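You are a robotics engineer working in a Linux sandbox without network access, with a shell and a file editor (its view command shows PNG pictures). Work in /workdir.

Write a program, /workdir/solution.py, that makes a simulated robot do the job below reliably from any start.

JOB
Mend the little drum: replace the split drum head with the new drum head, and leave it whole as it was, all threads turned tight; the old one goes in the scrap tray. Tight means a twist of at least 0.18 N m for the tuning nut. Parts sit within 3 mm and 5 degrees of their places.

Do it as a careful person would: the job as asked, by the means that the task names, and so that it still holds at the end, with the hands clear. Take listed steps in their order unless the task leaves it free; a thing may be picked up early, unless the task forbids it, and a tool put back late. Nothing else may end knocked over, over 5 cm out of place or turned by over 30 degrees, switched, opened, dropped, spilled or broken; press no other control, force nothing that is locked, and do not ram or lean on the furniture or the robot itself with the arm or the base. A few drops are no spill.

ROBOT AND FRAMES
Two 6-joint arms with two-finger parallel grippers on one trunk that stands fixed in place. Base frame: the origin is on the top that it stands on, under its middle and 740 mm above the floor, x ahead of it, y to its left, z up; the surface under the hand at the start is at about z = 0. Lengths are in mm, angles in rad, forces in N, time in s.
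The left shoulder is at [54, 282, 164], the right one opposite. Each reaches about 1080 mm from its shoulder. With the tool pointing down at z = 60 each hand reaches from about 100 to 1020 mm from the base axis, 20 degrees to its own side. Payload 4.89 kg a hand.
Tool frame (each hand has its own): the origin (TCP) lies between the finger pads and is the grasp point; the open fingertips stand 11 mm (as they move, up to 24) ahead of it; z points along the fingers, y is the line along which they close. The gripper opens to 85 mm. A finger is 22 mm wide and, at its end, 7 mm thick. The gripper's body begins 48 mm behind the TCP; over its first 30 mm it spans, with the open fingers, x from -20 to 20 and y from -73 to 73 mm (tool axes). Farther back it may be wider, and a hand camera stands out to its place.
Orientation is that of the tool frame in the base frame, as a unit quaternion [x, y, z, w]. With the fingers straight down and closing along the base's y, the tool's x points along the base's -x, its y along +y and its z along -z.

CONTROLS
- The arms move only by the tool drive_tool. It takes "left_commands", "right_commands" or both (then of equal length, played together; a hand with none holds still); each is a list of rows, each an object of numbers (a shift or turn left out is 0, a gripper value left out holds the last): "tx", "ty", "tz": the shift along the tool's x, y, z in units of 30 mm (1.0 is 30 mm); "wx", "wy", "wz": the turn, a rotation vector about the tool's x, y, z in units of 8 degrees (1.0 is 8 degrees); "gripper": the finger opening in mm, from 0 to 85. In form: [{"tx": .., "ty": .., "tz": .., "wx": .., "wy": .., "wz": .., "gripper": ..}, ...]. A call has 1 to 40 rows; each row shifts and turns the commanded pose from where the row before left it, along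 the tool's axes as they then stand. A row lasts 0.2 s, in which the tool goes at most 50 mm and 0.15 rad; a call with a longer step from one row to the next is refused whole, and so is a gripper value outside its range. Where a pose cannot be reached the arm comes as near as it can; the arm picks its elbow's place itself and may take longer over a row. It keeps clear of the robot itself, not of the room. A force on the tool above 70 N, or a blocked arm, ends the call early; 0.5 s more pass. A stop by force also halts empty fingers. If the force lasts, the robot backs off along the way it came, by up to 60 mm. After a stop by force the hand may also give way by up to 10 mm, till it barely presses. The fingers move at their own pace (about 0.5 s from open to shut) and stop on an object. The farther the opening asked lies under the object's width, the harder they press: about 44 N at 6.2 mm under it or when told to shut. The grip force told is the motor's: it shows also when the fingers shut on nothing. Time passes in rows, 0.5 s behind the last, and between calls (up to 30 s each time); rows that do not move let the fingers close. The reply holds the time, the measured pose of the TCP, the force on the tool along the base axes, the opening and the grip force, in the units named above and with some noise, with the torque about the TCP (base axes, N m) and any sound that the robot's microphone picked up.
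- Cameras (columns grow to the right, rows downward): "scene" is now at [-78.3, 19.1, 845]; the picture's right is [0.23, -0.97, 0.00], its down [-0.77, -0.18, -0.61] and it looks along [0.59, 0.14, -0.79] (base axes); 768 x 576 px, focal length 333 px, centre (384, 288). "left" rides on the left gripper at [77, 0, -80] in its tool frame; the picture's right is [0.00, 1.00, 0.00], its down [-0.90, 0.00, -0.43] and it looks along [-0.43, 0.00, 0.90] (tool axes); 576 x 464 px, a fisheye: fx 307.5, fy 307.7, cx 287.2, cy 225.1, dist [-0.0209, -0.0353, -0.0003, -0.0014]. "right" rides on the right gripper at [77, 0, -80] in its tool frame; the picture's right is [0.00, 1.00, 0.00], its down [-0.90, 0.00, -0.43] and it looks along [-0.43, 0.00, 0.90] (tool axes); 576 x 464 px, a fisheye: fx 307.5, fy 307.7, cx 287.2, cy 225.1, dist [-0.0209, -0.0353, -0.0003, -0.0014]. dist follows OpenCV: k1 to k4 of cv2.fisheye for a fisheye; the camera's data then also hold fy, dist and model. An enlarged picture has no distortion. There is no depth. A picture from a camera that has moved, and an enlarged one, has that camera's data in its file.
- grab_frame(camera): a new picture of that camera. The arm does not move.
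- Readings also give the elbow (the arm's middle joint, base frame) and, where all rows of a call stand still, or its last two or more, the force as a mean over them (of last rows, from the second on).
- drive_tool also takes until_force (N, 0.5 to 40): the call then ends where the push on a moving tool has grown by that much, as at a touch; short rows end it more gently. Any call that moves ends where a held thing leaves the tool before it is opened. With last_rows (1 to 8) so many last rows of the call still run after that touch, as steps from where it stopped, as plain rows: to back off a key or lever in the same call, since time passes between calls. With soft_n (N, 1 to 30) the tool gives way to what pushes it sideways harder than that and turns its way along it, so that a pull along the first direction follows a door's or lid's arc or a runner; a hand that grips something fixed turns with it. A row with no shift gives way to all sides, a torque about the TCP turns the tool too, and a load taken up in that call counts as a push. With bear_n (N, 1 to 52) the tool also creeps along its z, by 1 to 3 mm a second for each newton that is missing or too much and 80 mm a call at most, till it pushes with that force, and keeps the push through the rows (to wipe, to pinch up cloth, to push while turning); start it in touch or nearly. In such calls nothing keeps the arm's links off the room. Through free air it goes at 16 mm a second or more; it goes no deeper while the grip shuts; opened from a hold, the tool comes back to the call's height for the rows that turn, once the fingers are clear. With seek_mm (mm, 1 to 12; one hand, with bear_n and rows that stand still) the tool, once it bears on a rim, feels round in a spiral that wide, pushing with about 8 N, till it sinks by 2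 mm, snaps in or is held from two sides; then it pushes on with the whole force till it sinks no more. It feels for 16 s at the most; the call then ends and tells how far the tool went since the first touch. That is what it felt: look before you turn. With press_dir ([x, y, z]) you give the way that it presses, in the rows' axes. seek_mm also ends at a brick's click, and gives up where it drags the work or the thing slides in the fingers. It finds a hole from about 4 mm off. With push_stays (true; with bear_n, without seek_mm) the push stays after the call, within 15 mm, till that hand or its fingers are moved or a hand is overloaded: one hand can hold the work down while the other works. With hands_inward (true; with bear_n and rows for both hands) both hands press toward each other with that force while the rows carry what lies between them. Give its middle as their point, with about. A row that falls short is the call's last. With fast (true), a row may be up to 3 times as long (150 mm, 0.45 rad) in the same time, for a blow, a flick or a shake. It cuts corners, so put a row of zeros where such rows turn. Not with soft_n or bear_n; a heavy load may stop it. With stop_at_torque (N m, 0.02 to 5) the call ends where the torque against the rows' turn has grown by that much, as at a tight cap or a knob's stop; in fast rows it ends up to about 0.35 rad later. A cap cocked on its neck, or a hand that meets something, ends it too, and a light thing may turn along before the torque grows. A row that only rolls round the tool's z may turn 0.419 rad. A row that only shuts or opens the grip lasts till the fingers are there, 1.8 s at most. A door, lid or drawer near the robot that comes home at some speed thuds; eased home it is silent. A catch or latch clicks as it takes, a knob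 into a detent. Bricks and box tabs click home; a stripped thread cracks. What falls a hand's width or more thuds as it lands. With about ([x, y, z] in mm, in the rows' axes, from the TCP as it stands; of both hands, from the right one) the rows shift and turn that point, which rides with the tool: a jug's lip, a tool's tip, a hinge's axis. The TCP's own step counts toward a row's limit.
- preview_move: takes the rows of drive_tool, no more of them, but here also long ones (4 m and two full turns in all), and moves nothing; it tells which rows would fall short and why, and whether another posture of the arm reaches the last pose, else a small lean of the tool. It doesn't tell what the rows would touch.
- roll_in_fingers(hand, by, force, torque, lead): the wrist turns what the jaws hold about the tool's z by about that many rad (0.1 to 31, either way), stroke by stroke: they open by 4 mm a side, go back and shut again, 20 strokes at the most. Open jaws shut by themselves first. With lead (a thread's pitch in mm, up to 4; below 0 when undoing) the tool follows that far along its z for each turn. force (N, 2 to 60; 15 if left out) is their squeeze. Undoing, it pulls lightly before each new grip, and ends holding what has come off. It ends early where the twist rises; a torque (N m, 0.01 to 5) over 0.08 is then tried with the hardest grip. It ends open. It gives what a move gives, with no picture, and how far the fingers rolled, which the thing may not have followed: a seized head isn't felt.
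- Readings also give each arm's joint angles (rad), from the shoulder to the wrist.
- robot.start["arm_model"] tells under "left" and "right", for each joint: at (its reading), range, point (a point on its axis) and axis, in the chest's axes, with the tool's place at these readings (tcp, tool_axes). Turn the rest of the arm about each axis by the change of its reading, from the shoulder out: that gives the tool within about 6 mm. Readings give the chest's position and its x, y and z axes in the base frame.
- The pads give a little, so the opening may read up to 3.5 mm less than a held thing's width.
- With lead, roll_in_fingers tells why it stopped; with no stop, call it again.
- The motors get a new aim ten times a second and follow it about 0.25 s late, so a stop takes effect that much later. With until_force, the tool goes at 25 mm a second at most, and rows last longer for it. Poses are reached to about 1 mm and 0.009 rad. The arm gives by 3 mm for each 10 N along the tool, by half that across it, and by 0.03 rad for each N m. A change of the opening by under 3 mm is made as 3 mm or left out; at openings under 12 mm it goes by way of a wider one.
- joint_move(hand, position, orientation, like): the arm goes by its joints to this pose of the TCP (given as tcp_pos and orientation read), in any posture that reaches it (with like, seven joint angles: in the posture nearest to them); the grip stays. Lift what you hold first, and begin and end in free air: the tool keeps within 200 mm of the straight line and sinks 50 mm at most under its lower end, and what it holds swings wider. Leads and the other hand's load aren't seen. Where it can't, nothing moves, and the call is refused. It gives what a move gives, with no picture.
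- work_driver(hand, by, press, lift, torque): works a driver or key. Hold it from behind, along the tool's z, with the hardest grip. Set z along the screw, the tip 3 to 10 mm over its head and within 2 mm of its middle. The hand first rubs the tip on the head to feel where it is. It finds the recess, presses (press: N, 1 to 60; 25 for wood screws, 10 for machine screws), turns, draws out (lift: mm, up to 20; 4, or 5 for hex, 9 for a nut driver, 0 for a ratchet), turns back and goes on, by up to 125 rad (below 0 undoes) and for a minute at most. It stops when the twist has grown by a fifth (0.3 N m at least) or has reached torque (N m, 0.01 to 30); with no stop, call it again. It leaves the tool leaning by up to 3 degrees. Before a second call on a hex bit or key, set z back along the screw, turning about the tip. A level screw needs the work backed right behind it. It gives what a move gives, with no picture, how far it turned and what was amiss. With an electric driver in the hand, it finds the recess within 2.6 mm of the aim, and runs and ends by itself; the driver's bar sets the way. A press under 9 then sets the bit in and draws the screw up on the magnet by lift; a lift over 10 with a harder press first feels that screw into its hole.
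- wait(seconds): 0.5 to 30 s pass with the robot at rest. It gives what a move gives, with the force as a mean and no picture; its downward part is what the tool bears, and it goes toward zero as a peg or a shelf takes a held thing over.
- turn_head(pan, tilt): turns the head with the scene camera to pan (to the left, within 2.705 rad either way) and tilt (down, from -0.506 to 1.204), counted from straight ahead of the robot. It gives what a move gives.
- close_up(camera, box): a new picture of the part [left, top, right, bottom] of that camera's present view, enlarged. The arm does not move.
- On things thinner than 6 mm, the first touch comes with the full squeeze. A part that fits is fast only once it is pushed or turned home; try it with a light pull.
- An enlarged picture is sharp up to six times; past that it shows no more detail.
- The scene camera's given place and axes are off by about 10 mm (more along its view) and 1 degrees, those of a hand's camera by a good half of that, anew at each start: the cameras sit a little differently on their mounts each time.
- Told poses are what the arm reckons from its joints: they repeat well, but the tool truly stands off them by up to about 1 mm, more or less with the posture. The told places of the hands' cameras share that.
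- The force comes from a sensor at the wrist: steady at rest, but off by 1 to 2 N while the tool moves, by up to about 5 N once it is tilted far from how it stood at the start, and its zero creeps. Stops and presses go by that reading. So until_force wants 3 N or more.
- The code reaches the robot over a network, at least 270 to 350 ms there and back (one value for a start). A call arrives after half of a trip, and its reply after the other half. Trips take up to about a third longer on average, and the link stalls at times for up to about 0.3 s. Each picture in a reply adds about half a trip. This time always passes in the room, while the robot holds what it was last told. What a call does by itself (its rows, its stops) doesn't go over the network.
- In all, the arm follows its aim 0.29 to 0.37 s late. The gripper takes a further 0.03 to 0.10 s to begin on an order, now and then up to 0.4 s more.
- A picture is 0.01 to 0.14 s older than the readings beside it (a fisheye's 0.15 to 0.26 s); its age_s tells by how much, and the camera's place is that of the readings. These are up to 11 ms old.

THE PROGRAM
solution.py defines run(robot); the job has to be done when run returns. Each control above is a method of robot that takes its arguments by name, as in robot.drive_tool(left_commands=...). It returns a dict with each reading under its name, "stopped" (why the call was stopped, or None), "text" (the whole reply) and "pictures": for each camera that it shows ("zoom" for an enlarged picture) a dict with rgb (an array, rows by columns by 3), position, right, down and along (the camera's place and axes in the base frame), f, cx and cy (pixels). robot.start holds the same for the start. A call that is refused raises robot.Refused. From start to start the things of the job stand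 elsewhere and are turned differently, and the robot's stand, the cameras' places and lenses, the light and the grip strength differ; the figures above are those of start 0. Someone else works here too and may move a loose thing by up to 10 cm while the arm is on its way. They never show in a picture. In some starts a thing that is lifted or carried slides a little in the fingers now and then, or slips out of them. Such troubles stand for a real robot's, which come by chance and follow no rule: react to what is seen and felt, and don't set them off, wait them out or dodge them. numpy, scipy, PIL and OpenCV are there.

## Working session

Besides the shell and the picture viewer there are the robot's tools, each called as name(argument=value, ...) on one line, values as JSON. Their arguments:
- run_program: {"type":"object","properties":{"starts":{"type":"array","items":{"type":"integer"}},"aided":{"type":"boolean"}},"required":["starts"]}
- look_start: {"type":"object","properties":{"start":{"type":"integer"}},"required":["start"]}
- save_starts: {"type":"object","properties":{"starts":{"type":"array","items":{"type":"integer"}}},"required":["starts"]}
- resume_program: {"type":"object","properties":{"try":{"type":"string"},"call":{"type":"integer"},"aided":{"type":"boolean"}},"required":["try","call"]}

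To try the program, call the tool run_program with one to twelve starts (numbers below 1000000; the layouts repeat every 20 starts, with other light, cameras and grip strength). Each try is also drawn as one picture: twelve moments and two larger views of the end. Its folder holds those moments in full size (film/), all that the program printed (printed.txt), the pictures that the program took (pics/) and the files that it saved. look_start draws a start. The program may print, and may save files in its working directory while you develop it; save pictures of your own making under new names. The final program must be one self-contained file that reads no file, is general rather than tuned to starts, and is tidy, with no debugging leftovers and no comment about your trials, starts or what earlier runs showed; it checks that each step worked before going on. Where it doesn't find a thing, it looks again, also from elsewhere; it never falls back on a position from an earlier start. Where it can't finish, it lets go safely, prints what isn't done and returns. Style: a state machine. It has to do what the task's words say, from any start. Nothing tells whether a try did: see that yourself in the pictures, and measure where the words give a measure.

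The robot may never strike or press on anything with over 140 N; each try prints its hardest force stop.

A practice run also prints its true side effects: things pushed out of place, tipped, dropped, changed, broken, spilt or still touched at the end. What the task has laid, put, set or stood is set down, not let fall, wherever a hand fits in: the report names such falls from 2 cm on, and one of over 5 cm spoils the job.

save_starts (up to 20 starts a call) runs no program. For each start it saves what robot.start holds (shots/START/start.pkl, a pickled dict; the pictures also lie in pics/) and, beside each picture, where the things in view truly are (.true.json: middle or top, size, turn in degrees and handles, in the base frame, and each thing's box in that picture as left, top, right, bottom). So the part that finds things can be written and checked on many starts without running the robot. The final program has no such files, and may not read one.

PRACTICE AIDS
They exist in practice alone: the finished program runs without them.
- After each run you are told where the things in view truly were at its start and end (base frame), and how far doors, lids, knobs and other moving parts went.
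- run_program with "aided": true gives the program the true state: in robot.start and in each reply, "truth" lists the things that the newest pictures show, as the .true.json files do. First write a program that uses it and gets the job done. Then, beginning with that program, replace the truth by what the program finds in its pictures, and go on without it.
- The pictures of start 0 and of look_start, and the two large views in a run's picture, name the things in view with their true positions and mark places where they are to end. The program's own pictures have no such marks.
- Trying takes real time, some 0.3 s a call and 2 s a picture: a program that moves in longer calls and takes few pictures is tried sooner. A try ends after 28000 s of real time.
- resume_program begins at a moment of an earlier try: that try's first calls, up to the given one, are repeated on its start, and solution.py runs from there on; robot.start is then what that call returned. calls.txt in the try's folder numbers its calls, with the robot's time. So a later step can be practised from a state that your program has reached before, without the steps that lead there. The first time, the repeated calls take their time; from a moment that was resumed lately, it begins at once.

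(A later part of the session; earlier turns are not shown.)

run_program(starts=[0,1,3,4,5,6,7,8,9,16,18,19], aided=true)

```text
start 0: the program crashed; ended at 1 s after 1 calls; force stops 0; side effects: none; picture: runs/019_start0/film.png
truly, at the start (base frame, mm): drum shell middle [397.0, 55.0, 58.0], turned -74.0 degrees; new drum head middle [251.0, 324.0, 37.0], turned 164.0 degrees; drum hoop middle [398.0, 56.0, 106.0], turned -74.0 degrees; tuning nut middle [486.0, 81.0, 113.0], turned -74.0 degrees; tuning nut middle [310.0, 125.0, 113.0], turned -74.0 degrees; tuning nut middle [359.0, -50.0, 113.0], turned -74.0 degrees; split drum head middle [385.0, 52.0, 95.0], turned -74.0 degrees; scrap top [400.0, -230.0, 4.0], turned -90.0 degrees; drum leaflet middle [657.0, 150.0, 133.0], turned -95.0 degrees; stock box middle [760.0, 450.0, 28.0], turned -89.0 degrees; scrap tray middle [400.0, -230.0, 15.0], turned -90.0 degrees; single sleeve middle [688.0, -452.0, 10.0], turned -89.0 degrees; single sleeve middle [693.0, -447.0, 6.0], turned -89.0 degrees; single sleeve middle [693.0, -454.0, 2.0], turned -93.0 degrees
truly, at the end (base frame, mm): drum shell middle [397.0, 55.0, 58.0], turned -74.0 degrees; new drum head middle [251.0, 324.0, 37.0], turned 164.0 degrees; drum hoop middle [398.0, 56.0, 106.0], turned -74.0 degrees; tuning nut middle [486.0, 81.0, 113.0], turned -74.0 degrees; tuning nut middle [310.0, 125.0, 113.0], turned -74.0 degrees; tuning nut middle [359.0, -50.0, 113.0], turned -74.0 degrees; split drum head middle [385.0, 52.0, 95.0], turned -74.0 degrees; scrap top [400.0, -230.0, 4.0], turned -90.0 degrees; drum leaflet middle [657.0, 150.0, 133.0], turned -95.0 degrees; stock box middle [760.0, 450.0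, 28.0], turned -89.0 degrees; scrap tray middle [400.0, -230.0, 15.0], turned -90.0 degrees; single sleeve middle [688.0, -452.0, 10.0], turned -89.0 degrees; single sleeve middle [693.0, -447.0, 6.0], turned -89.0 degrees; single sleeve middle [693.0, -454.0, 2.0], turned -93.0 degrees
Traceback (most recent call last):
  File "solution.py", line 1480, in run
    m=Mender(robot); m.survey(); C=m.carrier
  File "solution.py", line 1087, in __init__
    self.scout = Scout(self.arms, self.room)
                 ~~~~~^^^^^^^^^^^^^^^^^^^^^^
  File "solution.py", line 596, in __init__
    self.lens = self.frame()
                ~~~~~~~~~~^^
  File "solution.py", line 601, in frame
    picture = self.arms.do('grab_frame', camera='left')['pictures']['left']
              ~~~~~~~~~~~~^^^^^^^^^^^^^^^^^^^^^^^^^^^^^
  File "solution.py", line 1437, in _do2
    _truth(r,f'{_n[0]+BASE} {control}',True)
    ~~~~~~^^^^^^^^^^^^^^^^^^^^^^^^^^^^^^^^^^
  File "solution.py", line 1427, in _truth
    if new or always: L(tag,' '.join(new))
                      ~^^^^^^^^^^^^^^^^^^^
  File "solution.py", line 1422, in L
    print(*a,file=_log); _log.flush()
    ~~~~~^^^^^^^^^^^^^^
  File "solution.py", line 1497, in print
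    def print(*a,**k): _print(*a,**k,file=_o); _o.flush()
                       ~~~~~~^^^^^^^^^^^^^^^^
TypeError: print() got multiple values for keyword argument 'file'

start 1: the program crashed; ended at 1 s after 1 calls; force stops 0; side effects: none; picture: runs/019_start1/film.png
truly, at the start (base frame, mm): drum shell middle [276.0, 50.0, 58.0], turned -112.0 degrees; new drum head middle [318.0, 354.0, 37.0], turned 152.0 degrees; drum hoop middle [276.0, 50.0, 106.0], turned -112.0 degrees; tuning nut middle [362.0, 16.0, 113.0], turned -112.0 degrees; tuning nut middle [248.0, 159.0, 113.0], turned -112.0 degrees; tuning nut middle [182.0, -10.0, 113.0], turned -112.0 degrees; split drum head middle [264.0, 55.0, 95.0], turned -112.0 degrees; scrap top [400.0, -230.0, 4.0], turned -90.0 degrees; drum leaflet middle [688.0, -20.0, 133.0], turned -83.0 degrees; scrap tray middle [400.0, -230.0, 15.0], turned -90.0 degrees; stock box middle [760.0, 450.0, 28.0], turned -89.0 degrees; round block middle [318.0, 354.0, 21.0], turned 152.0 degrees; single sleeve middle [688.0, -452.0, 10.0], turned -89.0 degrees; single sleeve middle [693.0, -447.0, 6.0], turned -89.0 degrees; single sleeve middle [693.0, -454.0, 2.0], turned -93.0 degrees
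truly, at the end (base frame, mm): drum shell middle [276.0, 50.0, 58.0], turned -112.0 degrees; new drum head middle [318.0, 354.0, 37.0], turned 152.0 degrees; drum hoop middle [276.0, 50.0, 106.0], turned -112.0 degrees; tuning nut middle [362.0, 16.0, 113.0], turned -112.0 degrees; tuning nut middle [248.0, 159.0, 113.0], turned -112.0 degrees; tuning nut middle [182.0, -10.0, 113.0], turned -112.0 degrees; split drum head middle [264.0, 55.0, 95.0], turned -112.0 degrees; scrap top [400.0, -230.0, 4.0], turned -90.0 degrees; drum leaflet middle [688.0, -20.0, 133.0], turned -83.0 degrees; scrap tray middle [400.0, -230.0, 15.0], turned -90.0 degrees; stock box middle [760.0, 450.0, 28.0], turned -89.0 degrees; round block middle [318.0, 354.0, 21.0], turned 152.0 degrees; single sleeve middle [688.0, -452.0, 10.0], turned -89.0 degrees; single sleeve middle [693.0, -447.0, 6.0], turned -89.0 degrees; single sleeve middle [693.0, -454.0, 2.0], turned -93.0 degrees
Traceback (most recent call last):
  File "solution.py", line 1480, in run
    m=Mender(robot); m.survey(); C=m.carrier
  File "solution.py", line 1087, in __init__
    self.scout = Scout(self.arms, self.room)
                 ~~~~~^^^^^^^^^^^^^^^^^^^^^^
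  File "solution.py", line 596, in __init__
    self.lens = self.frame()
                ~~~~~~~~~~^^
  File "solution.py", line 601, in frame
    picture = self.arms.do('grab_frame', camera='left')['pictures']['left']
              ~~~~~~~~~~~~^^^^^^^^^^^^^^^^^^^^^^^^^^^^^
  File "solution.py", line 1437, in _do2
    _truth(r,f'{_n[0]+BASE} {control}',True)
    ~~~~~~^^^^^^^^^^^^^^^^^^^^^^^^^^^^^^^^^^
  File "solution.py", line 1427, in _truth
    if new or always: L(tag,' '.join(new))
                      ~^^^^^^^^^^^^^^^^^^^
  File "solution.py", line 1422, in L
    print(*a,file=_log); _log.flush()
    ~~~~~^^^^^^^^^^^^^^
  File "solution.py", line 1497, in print
    def print(*a,**k): _print(*a,**k,file=_o); _o.flush()
                       ~~~~~~^^^^^^^^^^^^^^^^
TypeError: print() got multiple values for keyword argument 'file'

start 3: the program crashed; ended at 1 s after 1 calls; force stops 0; side effects: none; picture: runs/019_start3/film.png
truly, at the start (base frame, mm): drum shell middle [327.0, 164.0, 58.0], turned -57.0 degrees; new drum head middle [306.0, 448.0, 37.0], turned 169.0 degrees; drum hoop middle [328.0, 165.0, 106.0], turned -57.0 degrees; tuning nut middle [405.0, 214.0, 113.0], turned -57.0 degrees; tuning nut middle [223.0, 206.0, 113.0], turned -57.0 degrees; tuning nut middle [321.0, 52.0, 113.0], turned -57.0 degrees; split drum head middle [316.0, 157.0, 95.0], turned -57.0 degrees; scrap top [350.0, -130.0, 4.0], turned -90.0 degrees; drum leaflet middle [634.0, 145.0, 133.0], turned -104.0 degrees; stock box middle [710.0, 550.0, 28.0], turned -89.0 degrees; scrap tray middle [350.0, -130.0, 15.0], turned -90.0 degrees; pencil middle [725.0, 730.0, 3.0], turned -70.0 degrees
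truly, at the end (base frame, mm): drum shell middle [327.0, 164.0, 58.0], turned -57.0 degrees; new drum head middle [306.0, 448.0, 37.0], turned 169.0 degrees; drum hoop middle [328.0, 165.0, 106.0], turned -57.0 degrees; tuning nut middle [405.0, 214.0, 113.0], turned -57.0 degrees; tuning nut middle [223.0, 206.0, 113.0], turned -57.0 degrees; tuning nut middle [321.0, 52.0, 113.0], turned -57.0 degrees; split drum head middle [316.0, 157.0, 95.0], turned -57.0 degrees; scrap top [350.0, -130.0, 4.0], turned -90.0 degrees; drum leaflet middle [634.0, 145.0, 133.0], turned -104.0 degrees; stock box middle [710.0, 550.0, 28.0], turned -89.0 degrees; scrap tray middle [350.0, -130.0, 15.0], turned -90.0 degrees; pencil middle [725.0, 730.0, 3.0], turned -70.0 degrees
Traceback (most recent call last):
  File "solution.py", line 1480, in run
    m=Mender(robot); m.survey(); C=m.carrier
  File "solution.py", line 1087, in __init__
    self.scout = Scout(self.arms, self.room)
                 ~~~~~^^^^^^^^^^^^^^^^^^^^^^
  File "solution.py", line 596, in __init__
    self.lens = self.frame()
                ~~~~~~~~~~^^
  File "solution.py", line 601, in frame
    picture = self.arms.do('grab_frame', camera='left')['pictures']['left']
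              ~~~~~~~~~~~~^^^^^^^^^^^^^^^^^^^^^^^^^^^^^
  File "solution.py", line 1437, in _do2
    _truth(r,f'{_n[0]+BASE} {control}',True)
    ~~~~~~^^^^^^^^^^^^^^^^^^^^^^^^^^^^^^^^^^
  File "solution.py", line 1427, in _truth
    if new or always: L(tag,' '.join(new))
                      ~^^^^^^^^^^^^^^^^^^^
  File "solution.py", line 1422, in L
    print(*a,file=_log); _log.flush()
    ~~~~~^^^^^^^^^^^^^^
  File "solution.py", line 1497, in print
    def print(*a,**k): _print(*a,**k,file=_o); _o.flush()
                       ~~~~~~^^^^^^^^^^^^^^^^
TypeError: print() got multiple values for keyword argument 'file'

start 4: the program crashed; ended at 1 s after 1 calls; force stops 0; side effects: none; picture: runs/019_start4/film.png
truly, at the start (base frame, mm): drum shell middle [220.0, 114.0, 58.0], turned -123.0 degrees; new drum head middle [411.0, 392.0, 37.0], turned 167.0 degrees; drum hoop middle [221.0, 113.0, 106.0], turned -123.0 degrees; tuning nut middle [297.0, 63.0, 113.0], turned -123.0 degrees; tuning nut middle [215.0, 225.0, 113.0], turned -123.0 degrees; tuning nut middle [116.0, 73.0, 113.0], turned -123.0 degrees; split drum head middle [209.0, 121.0, 95.0], turned -123.0 degrees; scrap top [350.0, -180.0, 4.0], turned -90.0 degrees; drum leaflet middle [662.0, 70.0, 133.0], turned -95.0 degrees; scrap tray middle [350.0, -180.0, 15.0], turned -90.0 degrees; stock box middle [710.0, 500.0, 28.0], turned -89.0 degrees
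truly, at the end (base frame, mm): drum shell middle [220.0, 114.0, 58.0], turned -123.0 degrees; new drum head middle [411.0, 392.0, 37.0], turned 167.0 degrees; drum hoop middle [221.0, 113.0, 106.0], turned -123.0 degrees; tuning nut middle [297.0, 63.0, 113.0], turned -123.0 degrees; tuning nut middle [215.0, 225.0, 113.0], turned -123.0 degrees; tuning nut middle [116.0, 73.0, 113.0], turned -123.0 degrees; split drum head middle [209.0, 121.0, 95.0], turned -123.0 degrees; scrap top [350.0, -180.0, 4.0], turned -90.0 degrees; drum leaflet middle [662.0, 70.0, 133.0], turned -95.0 degrees; scrap tray middle [350.0, -180.0, 15.0], turned -90.0 degrees; stock box middle [710.0, 500.0, 28.0], turned -89.0 degrees
Traceback (most recent call last):
  File "solution.py", line 1480, in run
    m=Mender(robot); m.survey(); C=m.carrier
  File "solution.py", line 1087, in __init__
    self.scout = Scout(self.arms, self.room)
                 ~~~~~^^^^^^^^^^^^^^^^^^^^^^
  File "solution.py", line 596, in __init__
    self.lens = self.frame()
                ~~~~~~~~~~^^
  File "solution.py", line 601, in frame
    picture = self.arms.do('grab_frame', camera='left')['pictures']['left']
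              ~~~~~~~~~~~~^^^^^^^^^^^^^^^^^^^^^^^^^^^^^
  File "solution.py", line 1437, in _do2
    _truth(r,f'{_n[0]+BASE} {control}',True)
    ~~~~~~^^^^^^^^^^^^^^^^^^^^^^^^^^^^^^^^^^
  File "solution.py", line 1427, in _truth
    if new or always: L(tag,' '.join(new))
                      ~^^^^^^^^^^^^^^^^^^^
  File "solution.py", line 1422, in L
    print(*a,file=_log); _log.flush()
    ~~~~~^^^^^^^^^^^^^^
  File "solution.py", line 1497, in print
    def print(*a,**k): _print(*a,**k,file=_o); _o.flush()
                       ~~~~~~^^^^^^^^^^^^^^^^
TypeError: print() got multiple values for keyword argument 'file'

start 5: the program crashed; ended at 0 s after 1 calls; force stops 0; side effects: none; picture: runs/019_start5/film.png
truly, at the start (base frame, mm): drum shell middle [362.0, 99.0, 58.0], turned -60.0 degrees; new drum head middle [375.0, 398.0, 37.0], turned -178.0 degrees; drum hoop middle [363.0, 100.0, 106.0], turned -60.0 degrees; tuning nut middle [442.0, 146.0, 113.0], turned -60.0 degrees; tuning nut middle [260.0, 145.0, 113.0], turned -60.0 degrees; tuning nut middle [352.0, -12.0, 113.0], turned -60.0 degrees; split drum head middle [351.0, 93.0, 95.0], turned -60.0 degrees; scrap top [350.0, -180.0, 4.0], turned -90.0 degrees; drum leaflet middle [632.0, -16.0, 133.0], turned -94.0 degrees; scrap tray middle [350.0, -180.0, 15.0], turned -90.0 degrees
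truly, at the end (base frame, mm): drum shell middle [362.0, 99.0, 58.0], turned -60.0 degrees; new drum head middle [375.0, 398.0, 37.0], turned -178.0 degrees; drum hoop middle [363.0, 100.0, 106.0], turned -60.0 degrees; tuning nut middle [442.0, 146.0, 113.0], turned -60.0 degrees; tuning nut middle [260.0, 145.0, 113.0], turned -60.0 degrees; tuning nut middle [352.0, -12.0, 113.0], turned -60.0 degrees; split drum head middle [351.0, 93.0, 95.0], turned -60.0 degrees; scrap top [350.0, -180.0, 4.0], turned -90.0 degrees; drum leaflet middle [632.0, -16.0, 133.0], turned -94.0 degrees; scrap tray middle [350.0, -180.0, 15.0], turned -90.0 degrees
Traceback (most recent call last):
  File "solution.py", line 1480, in run
    m=Mender(robot); m.survey(); C=m.carrier
  File "solution.py", line 1087, in __init__
    self.scout = Scout(self.arms, self.room)
                 ~~~~~^^^^^^^^^^^^^^^^^^^^^^
  File "solution.py", line 596, in __init__
    self.lens = self.frame()
                ~~~~~~~~~~^^
  File "solution.py", line 601, in frame
    picture = self.arms.do('grab_frame', camera='left')['pictures']['left']
              ~~~~~~~~~~~~^^^^^^^^^^^^^^^^^^^^^^^^^^^^^
  File "solution.py", line 1437, in _do2
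    _truth(r,f'{_n[0]+BASE} {control}',True)
    ~~~~~~^^^^^^^^^^^^^^^^^^^^^^^^^^^^^^^^^^
  File "solution.py", line 1427, in _truth
    if new or always: L(tag,' '.join(new))
                      ~^^^^^^^^^^^^^^^^^^^
  File "solution.py", line 1422, in L
    print(*a,file=_log); _log.flush()
    ~~~~~^^^^^^^^^^^^^^
  File "solution.py", line 1497, in print
    def print(*a,**k): _print(*a,**k,file=_o); _o.flush()
                       ~~~~~~^^^^^^^^^^^^^^^^
TypeError: print() got multiple values for keyword argument 'file'

start 6: the program crashed; ended at 1 s after 1 calls; force stops 0; side effects: none; picture: runs/019_start6/film.png
truly, at the start (base frame, mm): drum shell middle [416.0, 113.0, 58.0], turned -122.0 degrees; new drum head middle [279.0, 392.0, 37.0], turned -149.0 degrees; drum hoop middle [417.0, 112.0, 106.0], turned -122.0 degrees; tuning nut middle [495.0, 64.0, 113.0], turned -122.0 degrees; tuning nut middle [409.0, 224.0, 113.0], turned -122.0 degrees; tuning nut middle [313.0, 70.0, 113.0], turned -122.0 degrees; split drum head middle [406.0, 119.0, 95.0], turned -122.0 degrees; scrap top [400.0, -180.0, 4.0], turned -90.0 degrees; drum leaflet middle [710.0, 16.0, 133.0], turned -95.0 degrees; scrap tray middle [400.0, -180.0, 15.0], turned -90.0 degrees; stock box middle [760.0, 500.0, 28.0], turned -89.0 degrees; single sleeve middle [688.0, -401.0, 10.0], turned -89.0 degrees; single sleeve middle [693.0, -397.0, 6.0], turned -89.0 degrees; single sleeve middle [694.0, -404.0, 2.0], turned -93.0 degrees
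truly, at the end (base frame, mm): drum shell middle [416.0, 113.0, 58.0], turned -122.0 degrees; new drum head middle [279.0, 392.0, 37.0], turned -149.0 degrees; drum hoop middle [417.0, 112.0, 106.0], turned -122.0 degrees; tuning nut middle [495.0, 64.0, 113.0], turned -122.0 degrees; tuning nut middle [409.0, 224.0, 113.0], turned -122.0 degrees; tuning nut middle [313.0, 70.0, 113.0], turned -122.0 degrees; split drum head middle [406.0, 119.0, 95.0], turned -122.0 degrees; scrap top [400.0, -180.0, 4.0], turned -90.0 degrees; drum leaflet middle [710.0, 16.0, 133.0], turned -95.0 degrees; scrap tray middle [400.0, -180.0, 15.0], turned -90.0 degrees; stock box middle [760.0, 500.0, 28.0], turned -89.0 degrees; single sleeve middle [688.0, -401.0, 10.0], turned -89.0 degrees; single sleeve middle [693.0, -397.0, 6.0], turned -89.0 degrees; single sleeve middle [694.0, -404.0, 2.0], turned -93.0 degrees
Traceback (most recent call last):
  File "solution.py", line 1480, in run
    m=Mender(robot); m.survey(); C=m.carrier
  File "solution.py", line 1087, in __init__
    self.scout = Scout(self.arms, self.room)
                 ~~~~~^^^^^^^^^^^^^^^^^^^^^^
  File "solution.py", line 596, in __init__
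    self.lens = self.frame()
                ~~~~~~~~~~^^
  File "solution.py", line 601, in frame
    picture = self.arms.do('grab_frame', camera='left')['pictures']['left']
              ~~~~~~~~~~~~^^^^^^^^^^^^^^^^^^^^^^^^^^^^^
  File "solution.py", line 1437, in _do2
    _truth(r,f'{_n[0]+BASE} {control}',True)
    ~~~~~~^^^^^^^^^^^^^^^^^^^^^^^^^^^^^^^^^^
  File "solution.py", line 1427, in _truth
    if new or always: L(tag,' '.join(new))
                      ~^^^^^^^^^^^^^^^^^^^
  File "solution.py", line 1422, in L
    print(*a,file=_log); _log.flush()
    ~~~~~^^^^^^^^^^^^^^
  File "solution.py", line 1497, in print
    def print(*a,**k): _print(*a,**k,file=_o); _o.flush()
                       ~~~~~~^^^^^^^^^^^^^^^^
TypeError: print() got multiple values for keyword argument 'file'

start 7: the program crashed; ended at 1 s after 1 calls; force stops 0; side effects: none; picture: runs/019_start7/film.png
truly, at the start (base frame, mm): drum shell middle [218.0, 57.0, 58.0], turned -114.0 degrees; new drum head middle [432.0, 346.0, 37.0], turned 174.0 degrees; drum hoop middle [219.0, 57.0, 106.0], turned -114.0 degrees; tuning nut middle [303.0, 19.0, 113.0], turned -114.0 degrees; tuning nut middle [196.0, 167.0, 113.0], turned -114.0 degrees; tuning nut middle [122.0, 1.0, 113.0], turned -114.0 degrees; split drum head middle [207.0, 62.0, 95.0], turned -114.0 degrees; scrap top [400.0, -230.0, 4.0], turned -90.0 degrees; drum leaflet middle [678.0, 118.0, 133.0], turned -96.0 degrees; scrap tray middle [400.0, -230.0, 15.0], turned -90.0 degrees; stock box middle [760.0, 450.0, 28.0], turned -89.0 degrees
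truly, at the end (base frame, mm): drum shell middle [218.0, 57.0, 58.0], turned -114.0 degrees; new drum head middle [432.0, 346.0, 37.0], turned 174.0 degrees; drum hoop middle [219.0, 57.0, 106.0], turned -114.0 degrees; tuning nut middle [303.0, 19.0, 113.0], turned -114.0 degrees; tuning nut middle [196.0, 167.0, 113.0], turned -114.0 degrees; tuning nut middle [122.0, 1.0, 113.0], turned -114.0 degrees; split drum head middle [207.0, 62.0, 95.0], turned -114.0 degrees; scrap top [400.0, -230.0, 4.0], turned -90.0 degrees; drum leaflet middle [678.0, 118.0, 133.0], turned -96.0 degrees; scrap tray middle [400.0, -230.0, 15.0], turned -90.0 degrees; stock box middle [760.0, 450.0, 28.0], turned -89.0 degrees
Traceback (most recent call last):
  File "solution.py", line 1480, in run
    m=Mender(robot); m.survey(); C=m.carrier
  File "solution.py", line 1087, in __init__
    self.scout = Scout(self.arms, self.room)
                 ~~~~~^^^^^^^^^^^^^^^^^^^^^^
  File "solution.py", line 596, in __init__
    self.lens = self.frame()
                ~~~~~~~~~~^^
  File "solution.py", line 601, in frame
    picture = self.arms.do('grab_frame', camera='left')['pictures']['left']
              ~~~~~~~~~~~~^^^^^^^^^^^^^^^^^^^^^^^^^^^^^
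  File "solution.py", line 1437, in _do2
    _truth(r,f'{_n[0]+BASE} {control}',True)
    ~~~~~~^^^^^^^^^^^^^^^^^^^^^^^^^^^^^^^^^^
  File "solution.py", line 1427, in _truth
    if new or always: L(tag,' '.join(new))
                      ~^^^^^^^^^^^^^^^^^^^
  File "solution.py", line 1422, in L
    print(*a,file=_log); _log.flush()
    ~~~~~^^^^^^^^^^^^^^
  File "solution.py", line 1497, in print
    def print(*a,**k): _print(*a,**k,file=_o); _o.flush()
                       ~~~~~~^^^^^^^^^^^^^^^^
TypeError: print() got multiple values for keyword argument 'file'

start 8: the program crashed; ended at 1 s after 1 calls; force stops 0; side effects: none; picture: runs/019_start8/film.png
truly, at the start (base frame, mm): drum shell middle [210.0, 116.0, 58.0], turned -69.0 degrees; new drum head middle [304.0, 391.0, 37.0], turned 180.0 degrees; drum hoop middle [211.0, 117.0, 106.0], turned -69.0 degrees; tuning nut middle [296.0, 150.0, 113.0], turned -69.0 degrees; tuning nut middle [116.0, 177.0, 113.0], turned -69.0 degrees; tuning nut middle [182.0, 8.0, 113.0], turned -69.0 degrees; split drum head middle [198.0, 112.0, 95.0], turned -69.0 degrees; scrap top [350.0, -180.0, 4.0], turned -90.0 degrees; drum leaflet middle [619.0, 117.0, 133.0], turned -78.0 degrees; stock box middle [710.0, 500.0, 28.0], turned -89.0 degrees; pencil middle [725.0, 680.0, 3.0], turned -70.0 degrees; scrap tray middle [350.0, -180.0, 15.0], turned -90.0 degrees
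truly, at the end (base frame, mm): drum shell middle [210.0, 116.0, 58.0], turned -69.0 degrees; new drum head middle [304.0, 391.0, 37.0], turned 180.0 degrees; drum hoop middle [211.0, 117.0, 106.0], turned -69.0 degrees; tuning nut middle [296.0, 150.0, 113.0], turned -69.0 degrees; tuning nut middle [116.0, 177.0, 113.0], turned -69.0 degrees; tuning nut middle [182.0, 8.0, 113.0], turned -69.0 degrees; split drum head middle [198.0, 112.0, 95.0], turned -69.0 degrees; scrap top [350.0, -180.0, 4.0], turned -90.0 degrees; drum leaflet middle [619.0, 117.0, 133.0], turned -78.0 degrees; stock box middle [710.0, 500.0, 28.0], turned -89.0 degrees; pencil middle [725.0, 680.0, 3.0], turned -70.0 degrees; scrap tray middle [350.0, -180.0, 15.0], turned -90.0 degrees
Traceback (most recent call last):
  File "solution.py", line 1480, in run
    m=Mender(robot); m.survey(); C=m.carrier
  File "solution.py", line 1087, in __init__
    self.scout = Scout(self.arms, self.room)
                 ~~~~~^^^^^^^^^^^^^^^^^^^^^^
  File "solution.py", line 596, in __init__
    self.lens = self.frame()
                ~~~~~~~~~~^^
  File "solution.py", line 601, in frame
    picture = self.arms.do('grab_frame', camera='left')['pictures']['left']
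              ~~~~~~~~~~~~^^^^^^^^^^^^^^^^^^^^^^^^^^^^^
  File "solution.py", line 1437, in _do2
    _truth(r,f'{_n[0]+BASE} {control}',True)
    ~~~~~~^^^^^^^^^^^^^^^^^^^^^^^^^^^^^^^^^^
  File "solution.py", line 1427, in _truth
    if new or always: L(tag,' '.join(new))
                      ~^^^^^^^^^^^^^^^^^^^
  File "solution.py", line 1422, in L
    print(*a,file=_log); _log.flush()
    ~~~~~^^^^^^^^^^^^^^
  File "solution.py", line 1497, in print
    def print(*a,**k): _print(*a,**k,file=_o); _o.flush()
                       ~~~~~~^^^^^^^^^^^^^^^^
TypeError: print() got multiple values for keyword argument 'file'

start 9: the program crashed; ended at 1 s after 1 calls; force stops 0; side effects: none; picture: runs/019_start9/film.png
truly, at the start (base frame, mm): drum shell middle [493.0, 84.0, 58.0], turned -95.0 degrees; new drum head middle [409.0, 329.0, 37.0], turned -167.0 degrees; drum hoop middle [494.0, 84.0, 106.0], turned -95.0 degrees; tuning nut middle [585.0, 75.0, 113.0], turned -95.0 degrees; tuning nut middle [436.0, 180.0, 113.0], turned -95.0 degrees; tuning nut middle [420.0, -1.0, 113.0], turned -95.0 degrees; split drum head middle [480.0, 85.0, 95.0], turned -95.0 degrees; scrap top [400.0, -230.0, 4.0], turned -90.0 degrees; scrap tray middle [400.0, -230.0, 15.0], turned -90.0 degrees; drum leaflet middle [723.0, 10.0, 133.0], turned -89.0 degrees
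truly, at the end (base frame, mm): drum shell middle [493.0, 84.0, 58.0], turned -95.0 degrees; new drum head middle [409.0, 329.0, 37.0], turned -167.0 degrees; drum hoop middle [494.0, 84.0, 106.0], turned -95.0 degrees; tuning nut middle [585.0, 75.0, 113.0], turned -95.0 degrees; tuning nut middle [436.0, 180.0, 113.0], turned -95.0 degrees; tuning nut middle [420.0, -1.0, 113.0], turned -95.0 degrees; split drum head middle [480.0, 85.0, 95.0], turned -95.0 degrees; scrap top [400.0, -230.0, 4.0], turned -90.0 degrees; scrap tray middle [400.0, -230.0, 15.0], turned -90.0 degrees; drum leaflet middle [723.0, 10.0, 133.0], turned -89.0 degrees
Traceback (most recent call last):
  File "solution.py", line 1480, in run
    m=Mender(robot); m.survey(); C=m.carrier
  File "solution.py", line 1087, in __init__
    self.scout = Scout(self.arms, self.room)
                 ~~~~~^^^^^^^^^^^^^^^^^^^^^^
  File "solution.py", line 596, in __init__
    self.lens = self.frame()
                ~~~~~~~~~~^^
  File "solution.py", line 601, in frame
    picture = self.arms.do('grab_frame', camera='left')['pictures']['left']
              ~~~~~~~~~~~~^^^^^^^^^^^^^^^^^^^^^^^^^^^^^
  File "solution.py", line 1437, in _do2
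    _truth(r,f'{_n[0]+BASE} {control}',True)
    ~~~~~~^^^^^^^^^^^^^^^^^^^^^^^^^^^^^^^^^^
  File "solution.py", line 1427, in _truth
    if new or always: L(tag,' '.join(new))
                      ~^^^^^^^^^^^^^^^^^^^
  File "solution.py", line 1422, in L
    print(*a,file=_log); _log.flush()
    ~~~~~^^^^^^^^^^^^^^
  File "solution.py", line 1497, in print
    def print(*a,**k): _print(*a,**k,file=_o); _o.flush()
                       ~~~~~~^^^^^^^^^^^^^^^^
TypeError: print() got multiple values for keyword argument 'file'

start 16: the program crashed; ended at 0 s after 1 calls; force stops 0; side effects: none; picture: runs/019_start16/film.png
truly, at the start (base frame, mm): drum shell middle [294.0, 41.0, 58.0], turned -78.0 degrees; new drum head middle [380.0, 359.0, 37.0], turned -147.0 degrees; drum hoop middle [295.0, 42.0, 106.0], turned -78.0 degrees; tuning nut middle [384.0, 60.0, 113.0], turned -78.0 degrees; tuning nut middle [212.0, 117.0, 113.0], turned -78.0 degrees; tuning nut middle [249.0, -61.0, 113.0], turned -78.0 degrees; split drum head middle [282.0, 39.0, 95.0], turned -78.0 degrees; scrap top [400.0, -230.0, 4.0], turned -90.0 degrees; round block middle [380.0, 359.0, 21.0], turned -147.0 degrees; drum leaflet middle [686.0, -16.0, 133.0], turned -86.0 degrees; scrap tray middle [400.0, -230.0, 15.0], turned -90.0 degrees; single sleeve middle [688.0, -452.0, 10.0], turned -89.0 degrees; single sleeve middle [693.0, -447.0, 6.0], turned -89.0 degrees; single sleeve middle [693.0, -454.0, 2.0], turned -93.0 degrees; stock box middle [760.0, 450.0, 28.0], turned -89.0 degrees
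truly, at the end (base frame, mm): drum shell middle [294.0, 41.0, 58.0], turned -78.0 degrees; new drum head middle [380.0, 359.0, 37.0], turned -147.0 degrees; drum hoop middle [295.0, 42.0, 106.0], turned -78.0 degrees; tuning nut middle [384.0, 60.0, 113.0], turned -78.0 degrees; tuning nut middle [212.0, 117.0, 113.0], turned -78.0 degrees; tuning nut middle [249.0, -61.0, 113.0], turned -78.0 degrees; split drum head middle [282.0, 39.0, 95.0], turned -78.0 degrees; scrap top [400.0, -230.0, 4.0], turned -90.0 degrees; round block middle [380.0, 359.0, 21.0], turned -147.0 degrees; drum leaflet middle [686.0, -16.0, 133.0], turned -86.0 degrees; scrap tray middle [400.0, -230.0, 15.0], turned -90.0 degrees; single sleeve middle [688.0, -452.0, 10.0], turned -89.0 degrees; single sleeve middle [693.0, -447.0, 6.0], turned -89.0 degrees; single sleeve middle [693.0, -454.0, 2.0], turned -93.0 degrees; stock box middle [760.0, 450.0, 28.0], turned -89.0 degrees
Traceback (most recent call last):
  File "solution.py", line 1480, in run
    m=Mender(robot); m.survey(); C=m.carrier
  File "solution.py", line 1087, in __init__
    self.scout = Scout(self.arms, self.room)
                 ~~~~~^^^^^^^^^^^^^^^^^^^^^^
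  File "solution.py", line 596, in __init__
    self.lens = self.frame()
                ~~~~~~~~~~^^
  File "solution.py", line 601, in frame
    picture = self.arms.do('grab_frame', camera='left')['pictures']['left']
              ~~~~~~~~~~~~^^^^^^^^^^^^^^^^^^^^^^^^^^^^^
  File "solution.py", line 1437, in _do2
    _truth(r,f'{_n[0]+BASE} {control}',True)
    ~~~~~~^^^^^^^^^^^^^^^^^^^^^^^^^^^^^^^^^^
  File "solution.py", line 1427, in _truth
    if new or always: L(tag,' '.join(new))
                      ~^^^^^^^^^^^^^^^^^^^
  File "solution.py", line 1422, in L
    print(*a,file=_log); _log.flush()
    ~~~~~^^^^^^^^^^^^^^
  File "solution.py", line 1497, in print
    def print(*a,**k): _print(*a,**k,file=_o); _o.flush()
                       ~~~~~~^^^^^^^^^^^^^^^^
TypeError: print() got multiple values for keyword argument 'file'

start 18: the program crashed; ended at 1 s after 1 calls; force stops 0; side effects: none; picture: runs/019_start18/film.png
truly, at the start (base frame, mm): drum shell middle [363.0, 101.0, 58.0], turned -89.0 degrees; new drum head middle [285.0, 344.0, 37.0], turned -170.0 degrees; drum hoop middle [364.0, 101.0, 106.0], turned -89.0 degrees; tuning nut middle [456.0, 102.0, 113.0], turned -89.0 degrees; tuning nut middle [297.0, 192.0, 113.0], turned -89.0 degrees; tuning nut middle [299.0, 10.0, 113.0], turned -89.0 degrees; split drum head middle [351.0, 101.0, 95.0], turned -89.0 degrees; scrap top [400.0, -230.0, 4.0], turned -90.0 degrees; drum leaflet middle [695.0, 17.0, 133.0], turned -85.0 degrees; scrap tray middle [400.0, -230.0, 15.0], turned -90.0 degrees
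truly, at the end (base frame, mm): drum shell middle [363.0, 101.0, 58.0], turned -89.0 degrees; new drum head middle [285.0, 344.0, 37.0], turned -170.0 degrees; drum hoop middle [364.0, 101.0, 106.0], turned -89.0 degrees; tuning nut middle [456.0, 102.0, 113.0], turned -89.0 degrees; tuning nut middle [297.0, 192.0, 113.0], turned -89.0 degrees; tuning nut middle [299.0, 10.0, 113.0], turned -89.0 degrees; split drum head middle [351.0, 101.0, 95.0], turned -89.0 degrees; scrap top [400.0, -230.0, 4.0], turned -90.0 degrees; drum leaflet middle [695.0, 17.0, 133.0], turned -85.0 degrees; scrap tray middle [400.0, -230.0, 15.0], turned -90.0 degrees
Traceback (most recent call last):
  File "solution.py", line 1480, in run
    m=Mender(robot); m.survey(); C=m.carrier
  File "solution.py", line 1087, in __init__
    self.scout = Scout(self.arms, self.room)
                 ~~~~~^^^^^^^^^^^^^^^^^^^^^^
  File "solution.py", line 596, in __init__
    self.lens = self.frame()
                ~~~~~~~~~~^^
  File "solution.py", line 601, in frame
    picture = self.arms.do('grab_frame', camera='left')['pictures']['left']
              ~~~~~~~~~~~~^^^^^^^^^^^^^^^^^^^^^^^^^^^^^
  File "solution.py", line 1437, in _do2
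    _truth(r,f'{_n[0]+BASE} {control}',True)
    ~~~~~~^^^^^^^^^^^^^^^^^^^^^^^^^^^^^^^^^^
  File "solution.py", line 1427, in _truth
    if new or always: L(tag,' '.join(new))
                      ~^^^^^^^^^^^^^^^^^^^
  File "solution.py", line 1422, in L
    print(*a,file=_log); _log.flush()
    ~~~~~^^^^^^^^^^^^^^
  File "solution.py", line 1497, in print
    def print(*a,**k): _print(*a,**k,file=_o); _o.flush()
                       ~~~~~~^^^^^^^^^^^^^^^^
TypeError: print() got multiple values for keyword argument 'file'

start 19: the program crashed; ended at 1 s after 1 calls; force stops 0; side effects: none; picture: runs/019_start19/film.png
truly, at the start (base frame, mm): drum shell middle [242.0, 138.0, 58.0], turned -72.0 degrees; new drum head middle [259.0, 397.0, 37.0], turned 159.0 degrees; drum hoop middle [243.0, 138.0, 106.0], turned -72.0 degrees; tuning nut middle [330.0, 167.0, 113.0], turned -72.0 degrees; tuning nut middle [152.0, 204.0, 113.0], turned -72.0 degrees; tuning nut middle [209.0, 31.0, 113.0], turned -72.0 degrees; split drum head middle [230.0, 134.0, 95.0], turned -72.0 degrees; scrap top [350.0, -130.0, 4.0], turned -90.0 degrees; drum leaflet middle [629.0, 105.0, 133.0], turned -95.0 degrees; scrap tray middle [350.0, -130.0, 15.0], turned -90.0 degrees; stock box middle [710.0, 550.0, 28.0], turned -89.0 degrees
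truly, at the end (base frame, mm): drum shell middle [242.0, 138.0, 58.0], turned -72.0 degrees; new drum head middle [259.0, 397.0, 37.0], turned 159.0 degrees; drum hoop middle [243.0, 138.0, 106.0], turned -72.0 degrees; tuning nut middle [330.0, 167.0, 113.0], turned -72.0 degrees; tuning nut middle [152.0, 204.0, 113.0], turned -72.0 degrees; tuning nut middle [209.0, 31.0, 113.0], turned -72.0 degrees; split drum head middle [230.0, 134.0, 95.0], turned -72.0 degrees; scrap top [350.0, -130.0, 4.0], turned -90.0 degrees; drum leaflet middle [629.0, 105.0, 133.0], turned -95.0 degrees; scrap tray middle [350.0, -130.0, 15.0], turned -90.0 degrees; stock box middle [710.0, 550.0, 28.0], turned -89.0 degrees
Traceback (most recent call last):
  File "solution.py", line 1480, in run
    m=Mender(robot); m.survey(); C=m.carrier
  File "solution.py", line 1087, in __init__
    self.scout = Scout(self.arms, self.room)
                 ~~~~~^^^^^^^^^^^^^^^^^^^^^^
  File "solution.py", line 596, in __init__
    self.lens = self.frame()
                ~~~~~~~~~~^^
  File "solution.py", line 601, in frame
    picture = self.arms.do('grab_frame', camera='left')['pictures']['left']
              ~~~~~~~~~~~~^^^^^^^^^^^^^^^^^^^^^^^^^^^^^
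  File "solution.py", line 1437, in _do2
    _truth(r,f'{_n[0]+BASE} {control}',True)
    ~~~~~~^^^^^^^^^^^^^^^^^^^^^^^^^^^^^^^^^^
  File "solution.py", line 1427, in _truth
    if new or always: L(tag,' '.join(new))
                      ~^^^^^^^^^^^^^^^^^^^
  File "solution.py", line 1422, in L
    print(*a,file=_log); _log.flush()
    ~~~~~^^^^^^^^^^^^^^
  File "solution.py", line 1497, in print
    def print(*a,**k): _print(*a,**k,file=_o); _o.flush()
                       ~~~~~~^^^^^^^^^^^^^^^^
TypeError: print() got multiple values for keyword argument 'file'
```

```bash
cd /workdir; for d in runs/019_*; do echo "$(basename $d) $(cat $d/plan.txt)"; done
```

```text
019_start0 
019_start1 
019_start16 
019_start18 
019_start19 
019_start3 
019_start4 
019_start5 
019_start6 
019_start7 
019_start8 
019_start9 
```

```bash
cd /workdir && ls && wc -l p_*.py && cat build.py devlog.py x2.py ed.py lg.py
```

```text
__pycache__
b.sh
base.py
build.py
dev.py
dev2.py
devlog.py
e1.py
e10.py
e11.py
e12.py
e2.py
e3.py
e4.py
e5.py
e6.py
e7.py
e8.py
e9.py
ed.py
lab.py
layouts.py
lg.py
m0left.npy
mk.sh
mont.py
p_cam.py
p_const.py
p_hand.py
p_job.py
p_move.py
p_nut.py
p_ring.py
p_room.py
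p_see.py
pics
probe.py
runs
shots
solution.py
start0
t1.py
t2.py
t3.py
t4.py
t5.py
t6.py
t7.py
t8.py
t9.py
v
vis.py
x1.py
x2.py
   83 p_cam.py
   44 p_const.py
  120 p_hand.py
  342 p_job.py
  125 p_move.py
  185 p_nut.py
  177 p_ring.py
   94 p_room.py
  239 p_see.py
 1409 total
import sys,os,glob
# build.py final | dev [stop=STATE] [resume=TRY:CALL] [extra=file]
parts='p_cam p_const p_see p_move p_room p_hand p_ring p_nut p_job'.split()
s=''.join(open(p+'.py').read() for p in parts)
open('vis.py','w').write(s)
o=dict(a.split('=') for a in sys.argv[2:])
if sys.argv[1]=='dev':
    res=None; base=0
    if 'resume' in o:
        t,c=o['resume'].split(':'); res=open(glob.glob(f'runs/{t}*/state_{c}.pkl')[0],'rb').read(); base=int(c)
    s+=f"\nSTOP={o.get('stop')!r}\nMAXSET={o.get('maxset',99)}\nBASE={base}\nRESUME={res!r}\n"+open('devlog.py').read()
    if 'extra' in o: s+='\n'+open(o['extra']).read()
open('solution.py','w').write(s); compile(s,'solution.py','exec')


# ======== development wrapper
import pickle, os, time, traceback, sys
np.set_printoptions(suppress=True,precision=2,linewidth=200)
_log=open('log.txt','w'); _n=[0]; _seen=[]
def L(*a):
    print(*a,file=_log); _log.flush()
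TRUTH=True
def _truth(r,tag,always=False):
    tt=[f"{t['name'][:8]}{[int(v) for v in t['centre']]}y{int(t['yaw'])}t{t['tilt']}".replace(' ','') for t in r.get('truth',[]) if 'centre' in t and any(k in t['name'] for k in('nut','hoop','head'))]
    new=[x for x in tt if x not in _seen]; _seen[:]=(_seen+new)[-12:]
    if new or always: L(tag,' '.join(new))
_do=Arms.do
def _do2(self,control,**kw):
    r=_do(self,control,**kw); _n[0]+=1
    if control in('drive_tool','wait','roll_in_fingers'):
        hs=[h for h in HANDS if h+'_commands' in kw] or ['left']
        st=[f.name for f in traceback.extract_stack()[:-1] if f.name not in('drive','follow','move','work','run','_run_code','_run_module_as_main','<module>','run_path','_run_module_code','wrapped')]
        if TRUTH and 'truth' in r: _truth(r,'   ~')
        L(f"{_n[0]+BASE} t={r['time_s']} {'>'.join(st[-3:])} n={len(kw.get(hs[0]+'_commands',[]))}",' | '.join(f"{h[0]} {self.pose(h)[:4]} F={r[h+'_contact_force']} M={r[h+'_moment']} w={r[h+'_width']}" for h in hs),(r['stopped'] or '')[:110],[l for l in r['text'].split('\n') if l.startswith(('sound','heard','sank','went'))] or '')
    elif control in('close_up','grab_frame'):
        _truth(r,f'{_n[0]+BASE} {control}',True)
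    return r
Arms.do=_do2
_reach=Arms.reaches
def _reach2(self,ways):
    ok=_reach(self,ways); _n[0]+=1
    if not ok: L(_n[0]+BASE,'unreachable',{h:p[:4] for h,p in ways[-1].items()})
    return ok
Arms.reaches=_reach2
def _wrap(cls,name,show=True):
    f=getattr(cls,name)
    def wrapped(self,*a,**k):
        r=f(self,*a,**k)
        short=lambda x:{k:short(v) for k,v in x.items()} if isinstance(x,dict) else [short(y) for y in x] if isinstance(x,(tuple,list)) else '' if isinstance(x,View) else round(x,2) if isinstance(x,float) else x.lean if isinstance(x,Cradle) else x
        L('   =',name,short(r)); return r
    setattr(cls,name,wrapped)
for c,ns in ((Scout,('locate','calibrate')),(Carrier,('plan','loads')),(NutHand,('tighten','start_on','sweep')),(Mender,('find_loose_nut','see_hoop_on_drum','see_tray'))):
    for n in ns:
        if n!='loads': _wrap(c,n)
def _state(name):
    f=getattr(Mender,name)
    def wrapped(self):
        keep={k:v for k,v in self.__dict__.items() if k not in('arms','scout','nuts','carrier','room')}
        pickle.dump(dict(state=name,keep=keep,things=self.room.things,open_by=self.room.open_by,mount=self.scout.mount),open(f'state_{_n[0]+BASE}.pkl','wb'))
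        print(f"[{_n[0]+BASE}]{name}",end=' '); L('#####',name,_n[0]+BASE)
        if name==STOP: raise SystemExit
        return f(self)
    setattr(Mender,name,wrapped)
for n in Mender.STEPS: _state(n)
_lg=Mender.let_go; _sb=[0]
def _lg2(self):
    _sb[0]+=1; L('!!!!! setback',sys.exc_info()[1])
    if _sb[0]>=MAXSET: raise SystemExit
    return _lg(self)
Mender.let_go=_lg2
def run(robot):
    m=Mender(robot); state='survey'
    if RESUME:
        d=pickle.loads(RESUME); m.__dict__.update(d['keep']); m.room.things=d['things']; m.room.open_by=d['open_by']; m.scout.mount=d['mount']; state=d['state']
    try: m.work(state)
    except SystemExit: pass
def run(robot):
    m=Mender(robot); m.survey(); C=m.carrier
    def P(name,ring,pairs,handled,least=0):
        n=_n[0]
        try:
            c,a,b=C.plan(ring,pairs,handled,least); print(name,c.lean,len(a),len(b),a[-1][3].round(2),b[-1][[0,1,3]].round(2),'clr',*[int(c.clearance(m.room,s,handled)) for s in(a[-1],b[-1])],'n',_n[0]-n,end=' | '); return a[-1],b[-1]
        except Setback as e: print(name,'FAIL',_n[0]-n,end=' | ')
    for k in range(3):
        pl=m.nut_places(m.drum); m.note_nuts(m.loose+[pl[0][:2]]); print(pl[0][:2].astype(int),int(m.room.gap(pl[0],['nuts'])),end=' ')
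    s,t=P('hoop',HOOP,m.hoop_moves(),['drum','hoop']); m.note_hoop(t,m.drum[2]+t[3]-s[3])
    corners=[m.tray[2]+corner+aside for aside in LEEWAY for corner in (math.pi/4,-math.pi/4)]
    P('old',OLD_HEAD,itertools.product(m.drum_stations(HEAD_SEAT,LEEWAY),[s for c in corners for s in m.stations(m.tray,TRAY_FLOOR,[c])]),['drum','tray'])
    middle,_,_=m.scout.locate('new head',m.new_head,BLOCK_SEAT+HEAD_WALL,HEAD_EDGE); m.note_new_head(middle); m.rest()
    P('new',NEW_HEAD,itertools.product(m.stations(middle,BLOCK_SEAT,math.pi/2+np.linspace(-.8,.8,9)),m.drum_stations(HEAD_SEAT,LEEWAY)),['drum','new head'])
    P('back',HOOP,[(t,s)],['drum','hoop'],-4)
    m.scout.hover(at(m.hoop,20)); print('look',m.arms.pose('left')[3].round(1))
_print=print
_o=open('plan.txt','w')
def print(*a,**k): _print(*a,**k,file=_o); _o.flush()
def sub(f,a,b,n=1):
    s=open(f).read(); assert s.count(a)>=1,(f,a); open(f,'w').write(s.replace(a,b) if n==0 else s.replace(a,b,n))
def between(f,a,b,new):
    s=open(f).read(); i=s.index(a); j=s.index(b,i+1) if b else len(s); open(f,'w').write(s[:i]+new+s[j:])
import sys,re,numpy as np
# lg.py run from_call to_call
run=sys.argv[1]; a,b=int(sys.argv[2]),int(sys.argv[3]) if len(sys.argv)>3 else 10**6
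import glob
on=False
for l in open(glob.glob(f'runs/{run}/log.txt')[0]):
    m=re.match(r'(\d+) ',l)
    if m: on=a<=int(m.group(1))<=b
    if not on: continue
    l=re.sub(r' +',' ',l.rstrip()).replace('np.float64','').replace('array','')
    hs=re.findall(r'([lr]) \[([^\]]*)\] F=\[([^\]]*)\] M=\[([^\]]*)\] w=([\d.]+)',l)
    if not hs:
        if not re.match(r'\d+ (close_up|grab_frame) ?$',l): print(l[:230])
        continue
    head=l.split(' '); tag=head[0]+' '+head[2].split('>',1)[-1]
    P=[np.array(h[1].split(),float) for h in hs]; F=[np.array(h[2].split(','),float) for h in hs]; M=[np.array(h[3].split(','),float) for h in hs]
    tail=l.split('w=')[-1].split(' ',1); tail=tail[1][:60] if len(tail)>1 else ''
    tail=tail.replace('stopped in row','ST').replace('(left hand): the force on the tool changed by as mu','force')
    f=lambda v,n=1:' '.join(f'{x:.{n}f}' for x in v)
    if len(hs)==2:
        o=(P[0]-P[1])[:3]; d=np.linalg.norm(o[:2]); o=np.array([o[0],o[1],0])/d; s=np.cross(o,[0,0,1])
        print(tag,'c',f((P[0]+P[1])[:3]/2),f'dz{P[0][2]-P[1][2]:.1f} d{d:.1f} sq',f([F[0]@o,-F[1]@o],0),'side',f([F[0]@s,F[1]@s],0),'up',f([F[0][2],F[1][2]]),'Mo',f([(M[0]+M[1])@o],2),'Ms',f([M[0]@s,M[1]@s],2),tail)
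    else: print(tag,hs[0][0],f(P[0][:3]),f'{P[0][3]:.2f} F',f(F[0]),'M',f(M[0],2),'w',hs[0][4],tail)
```

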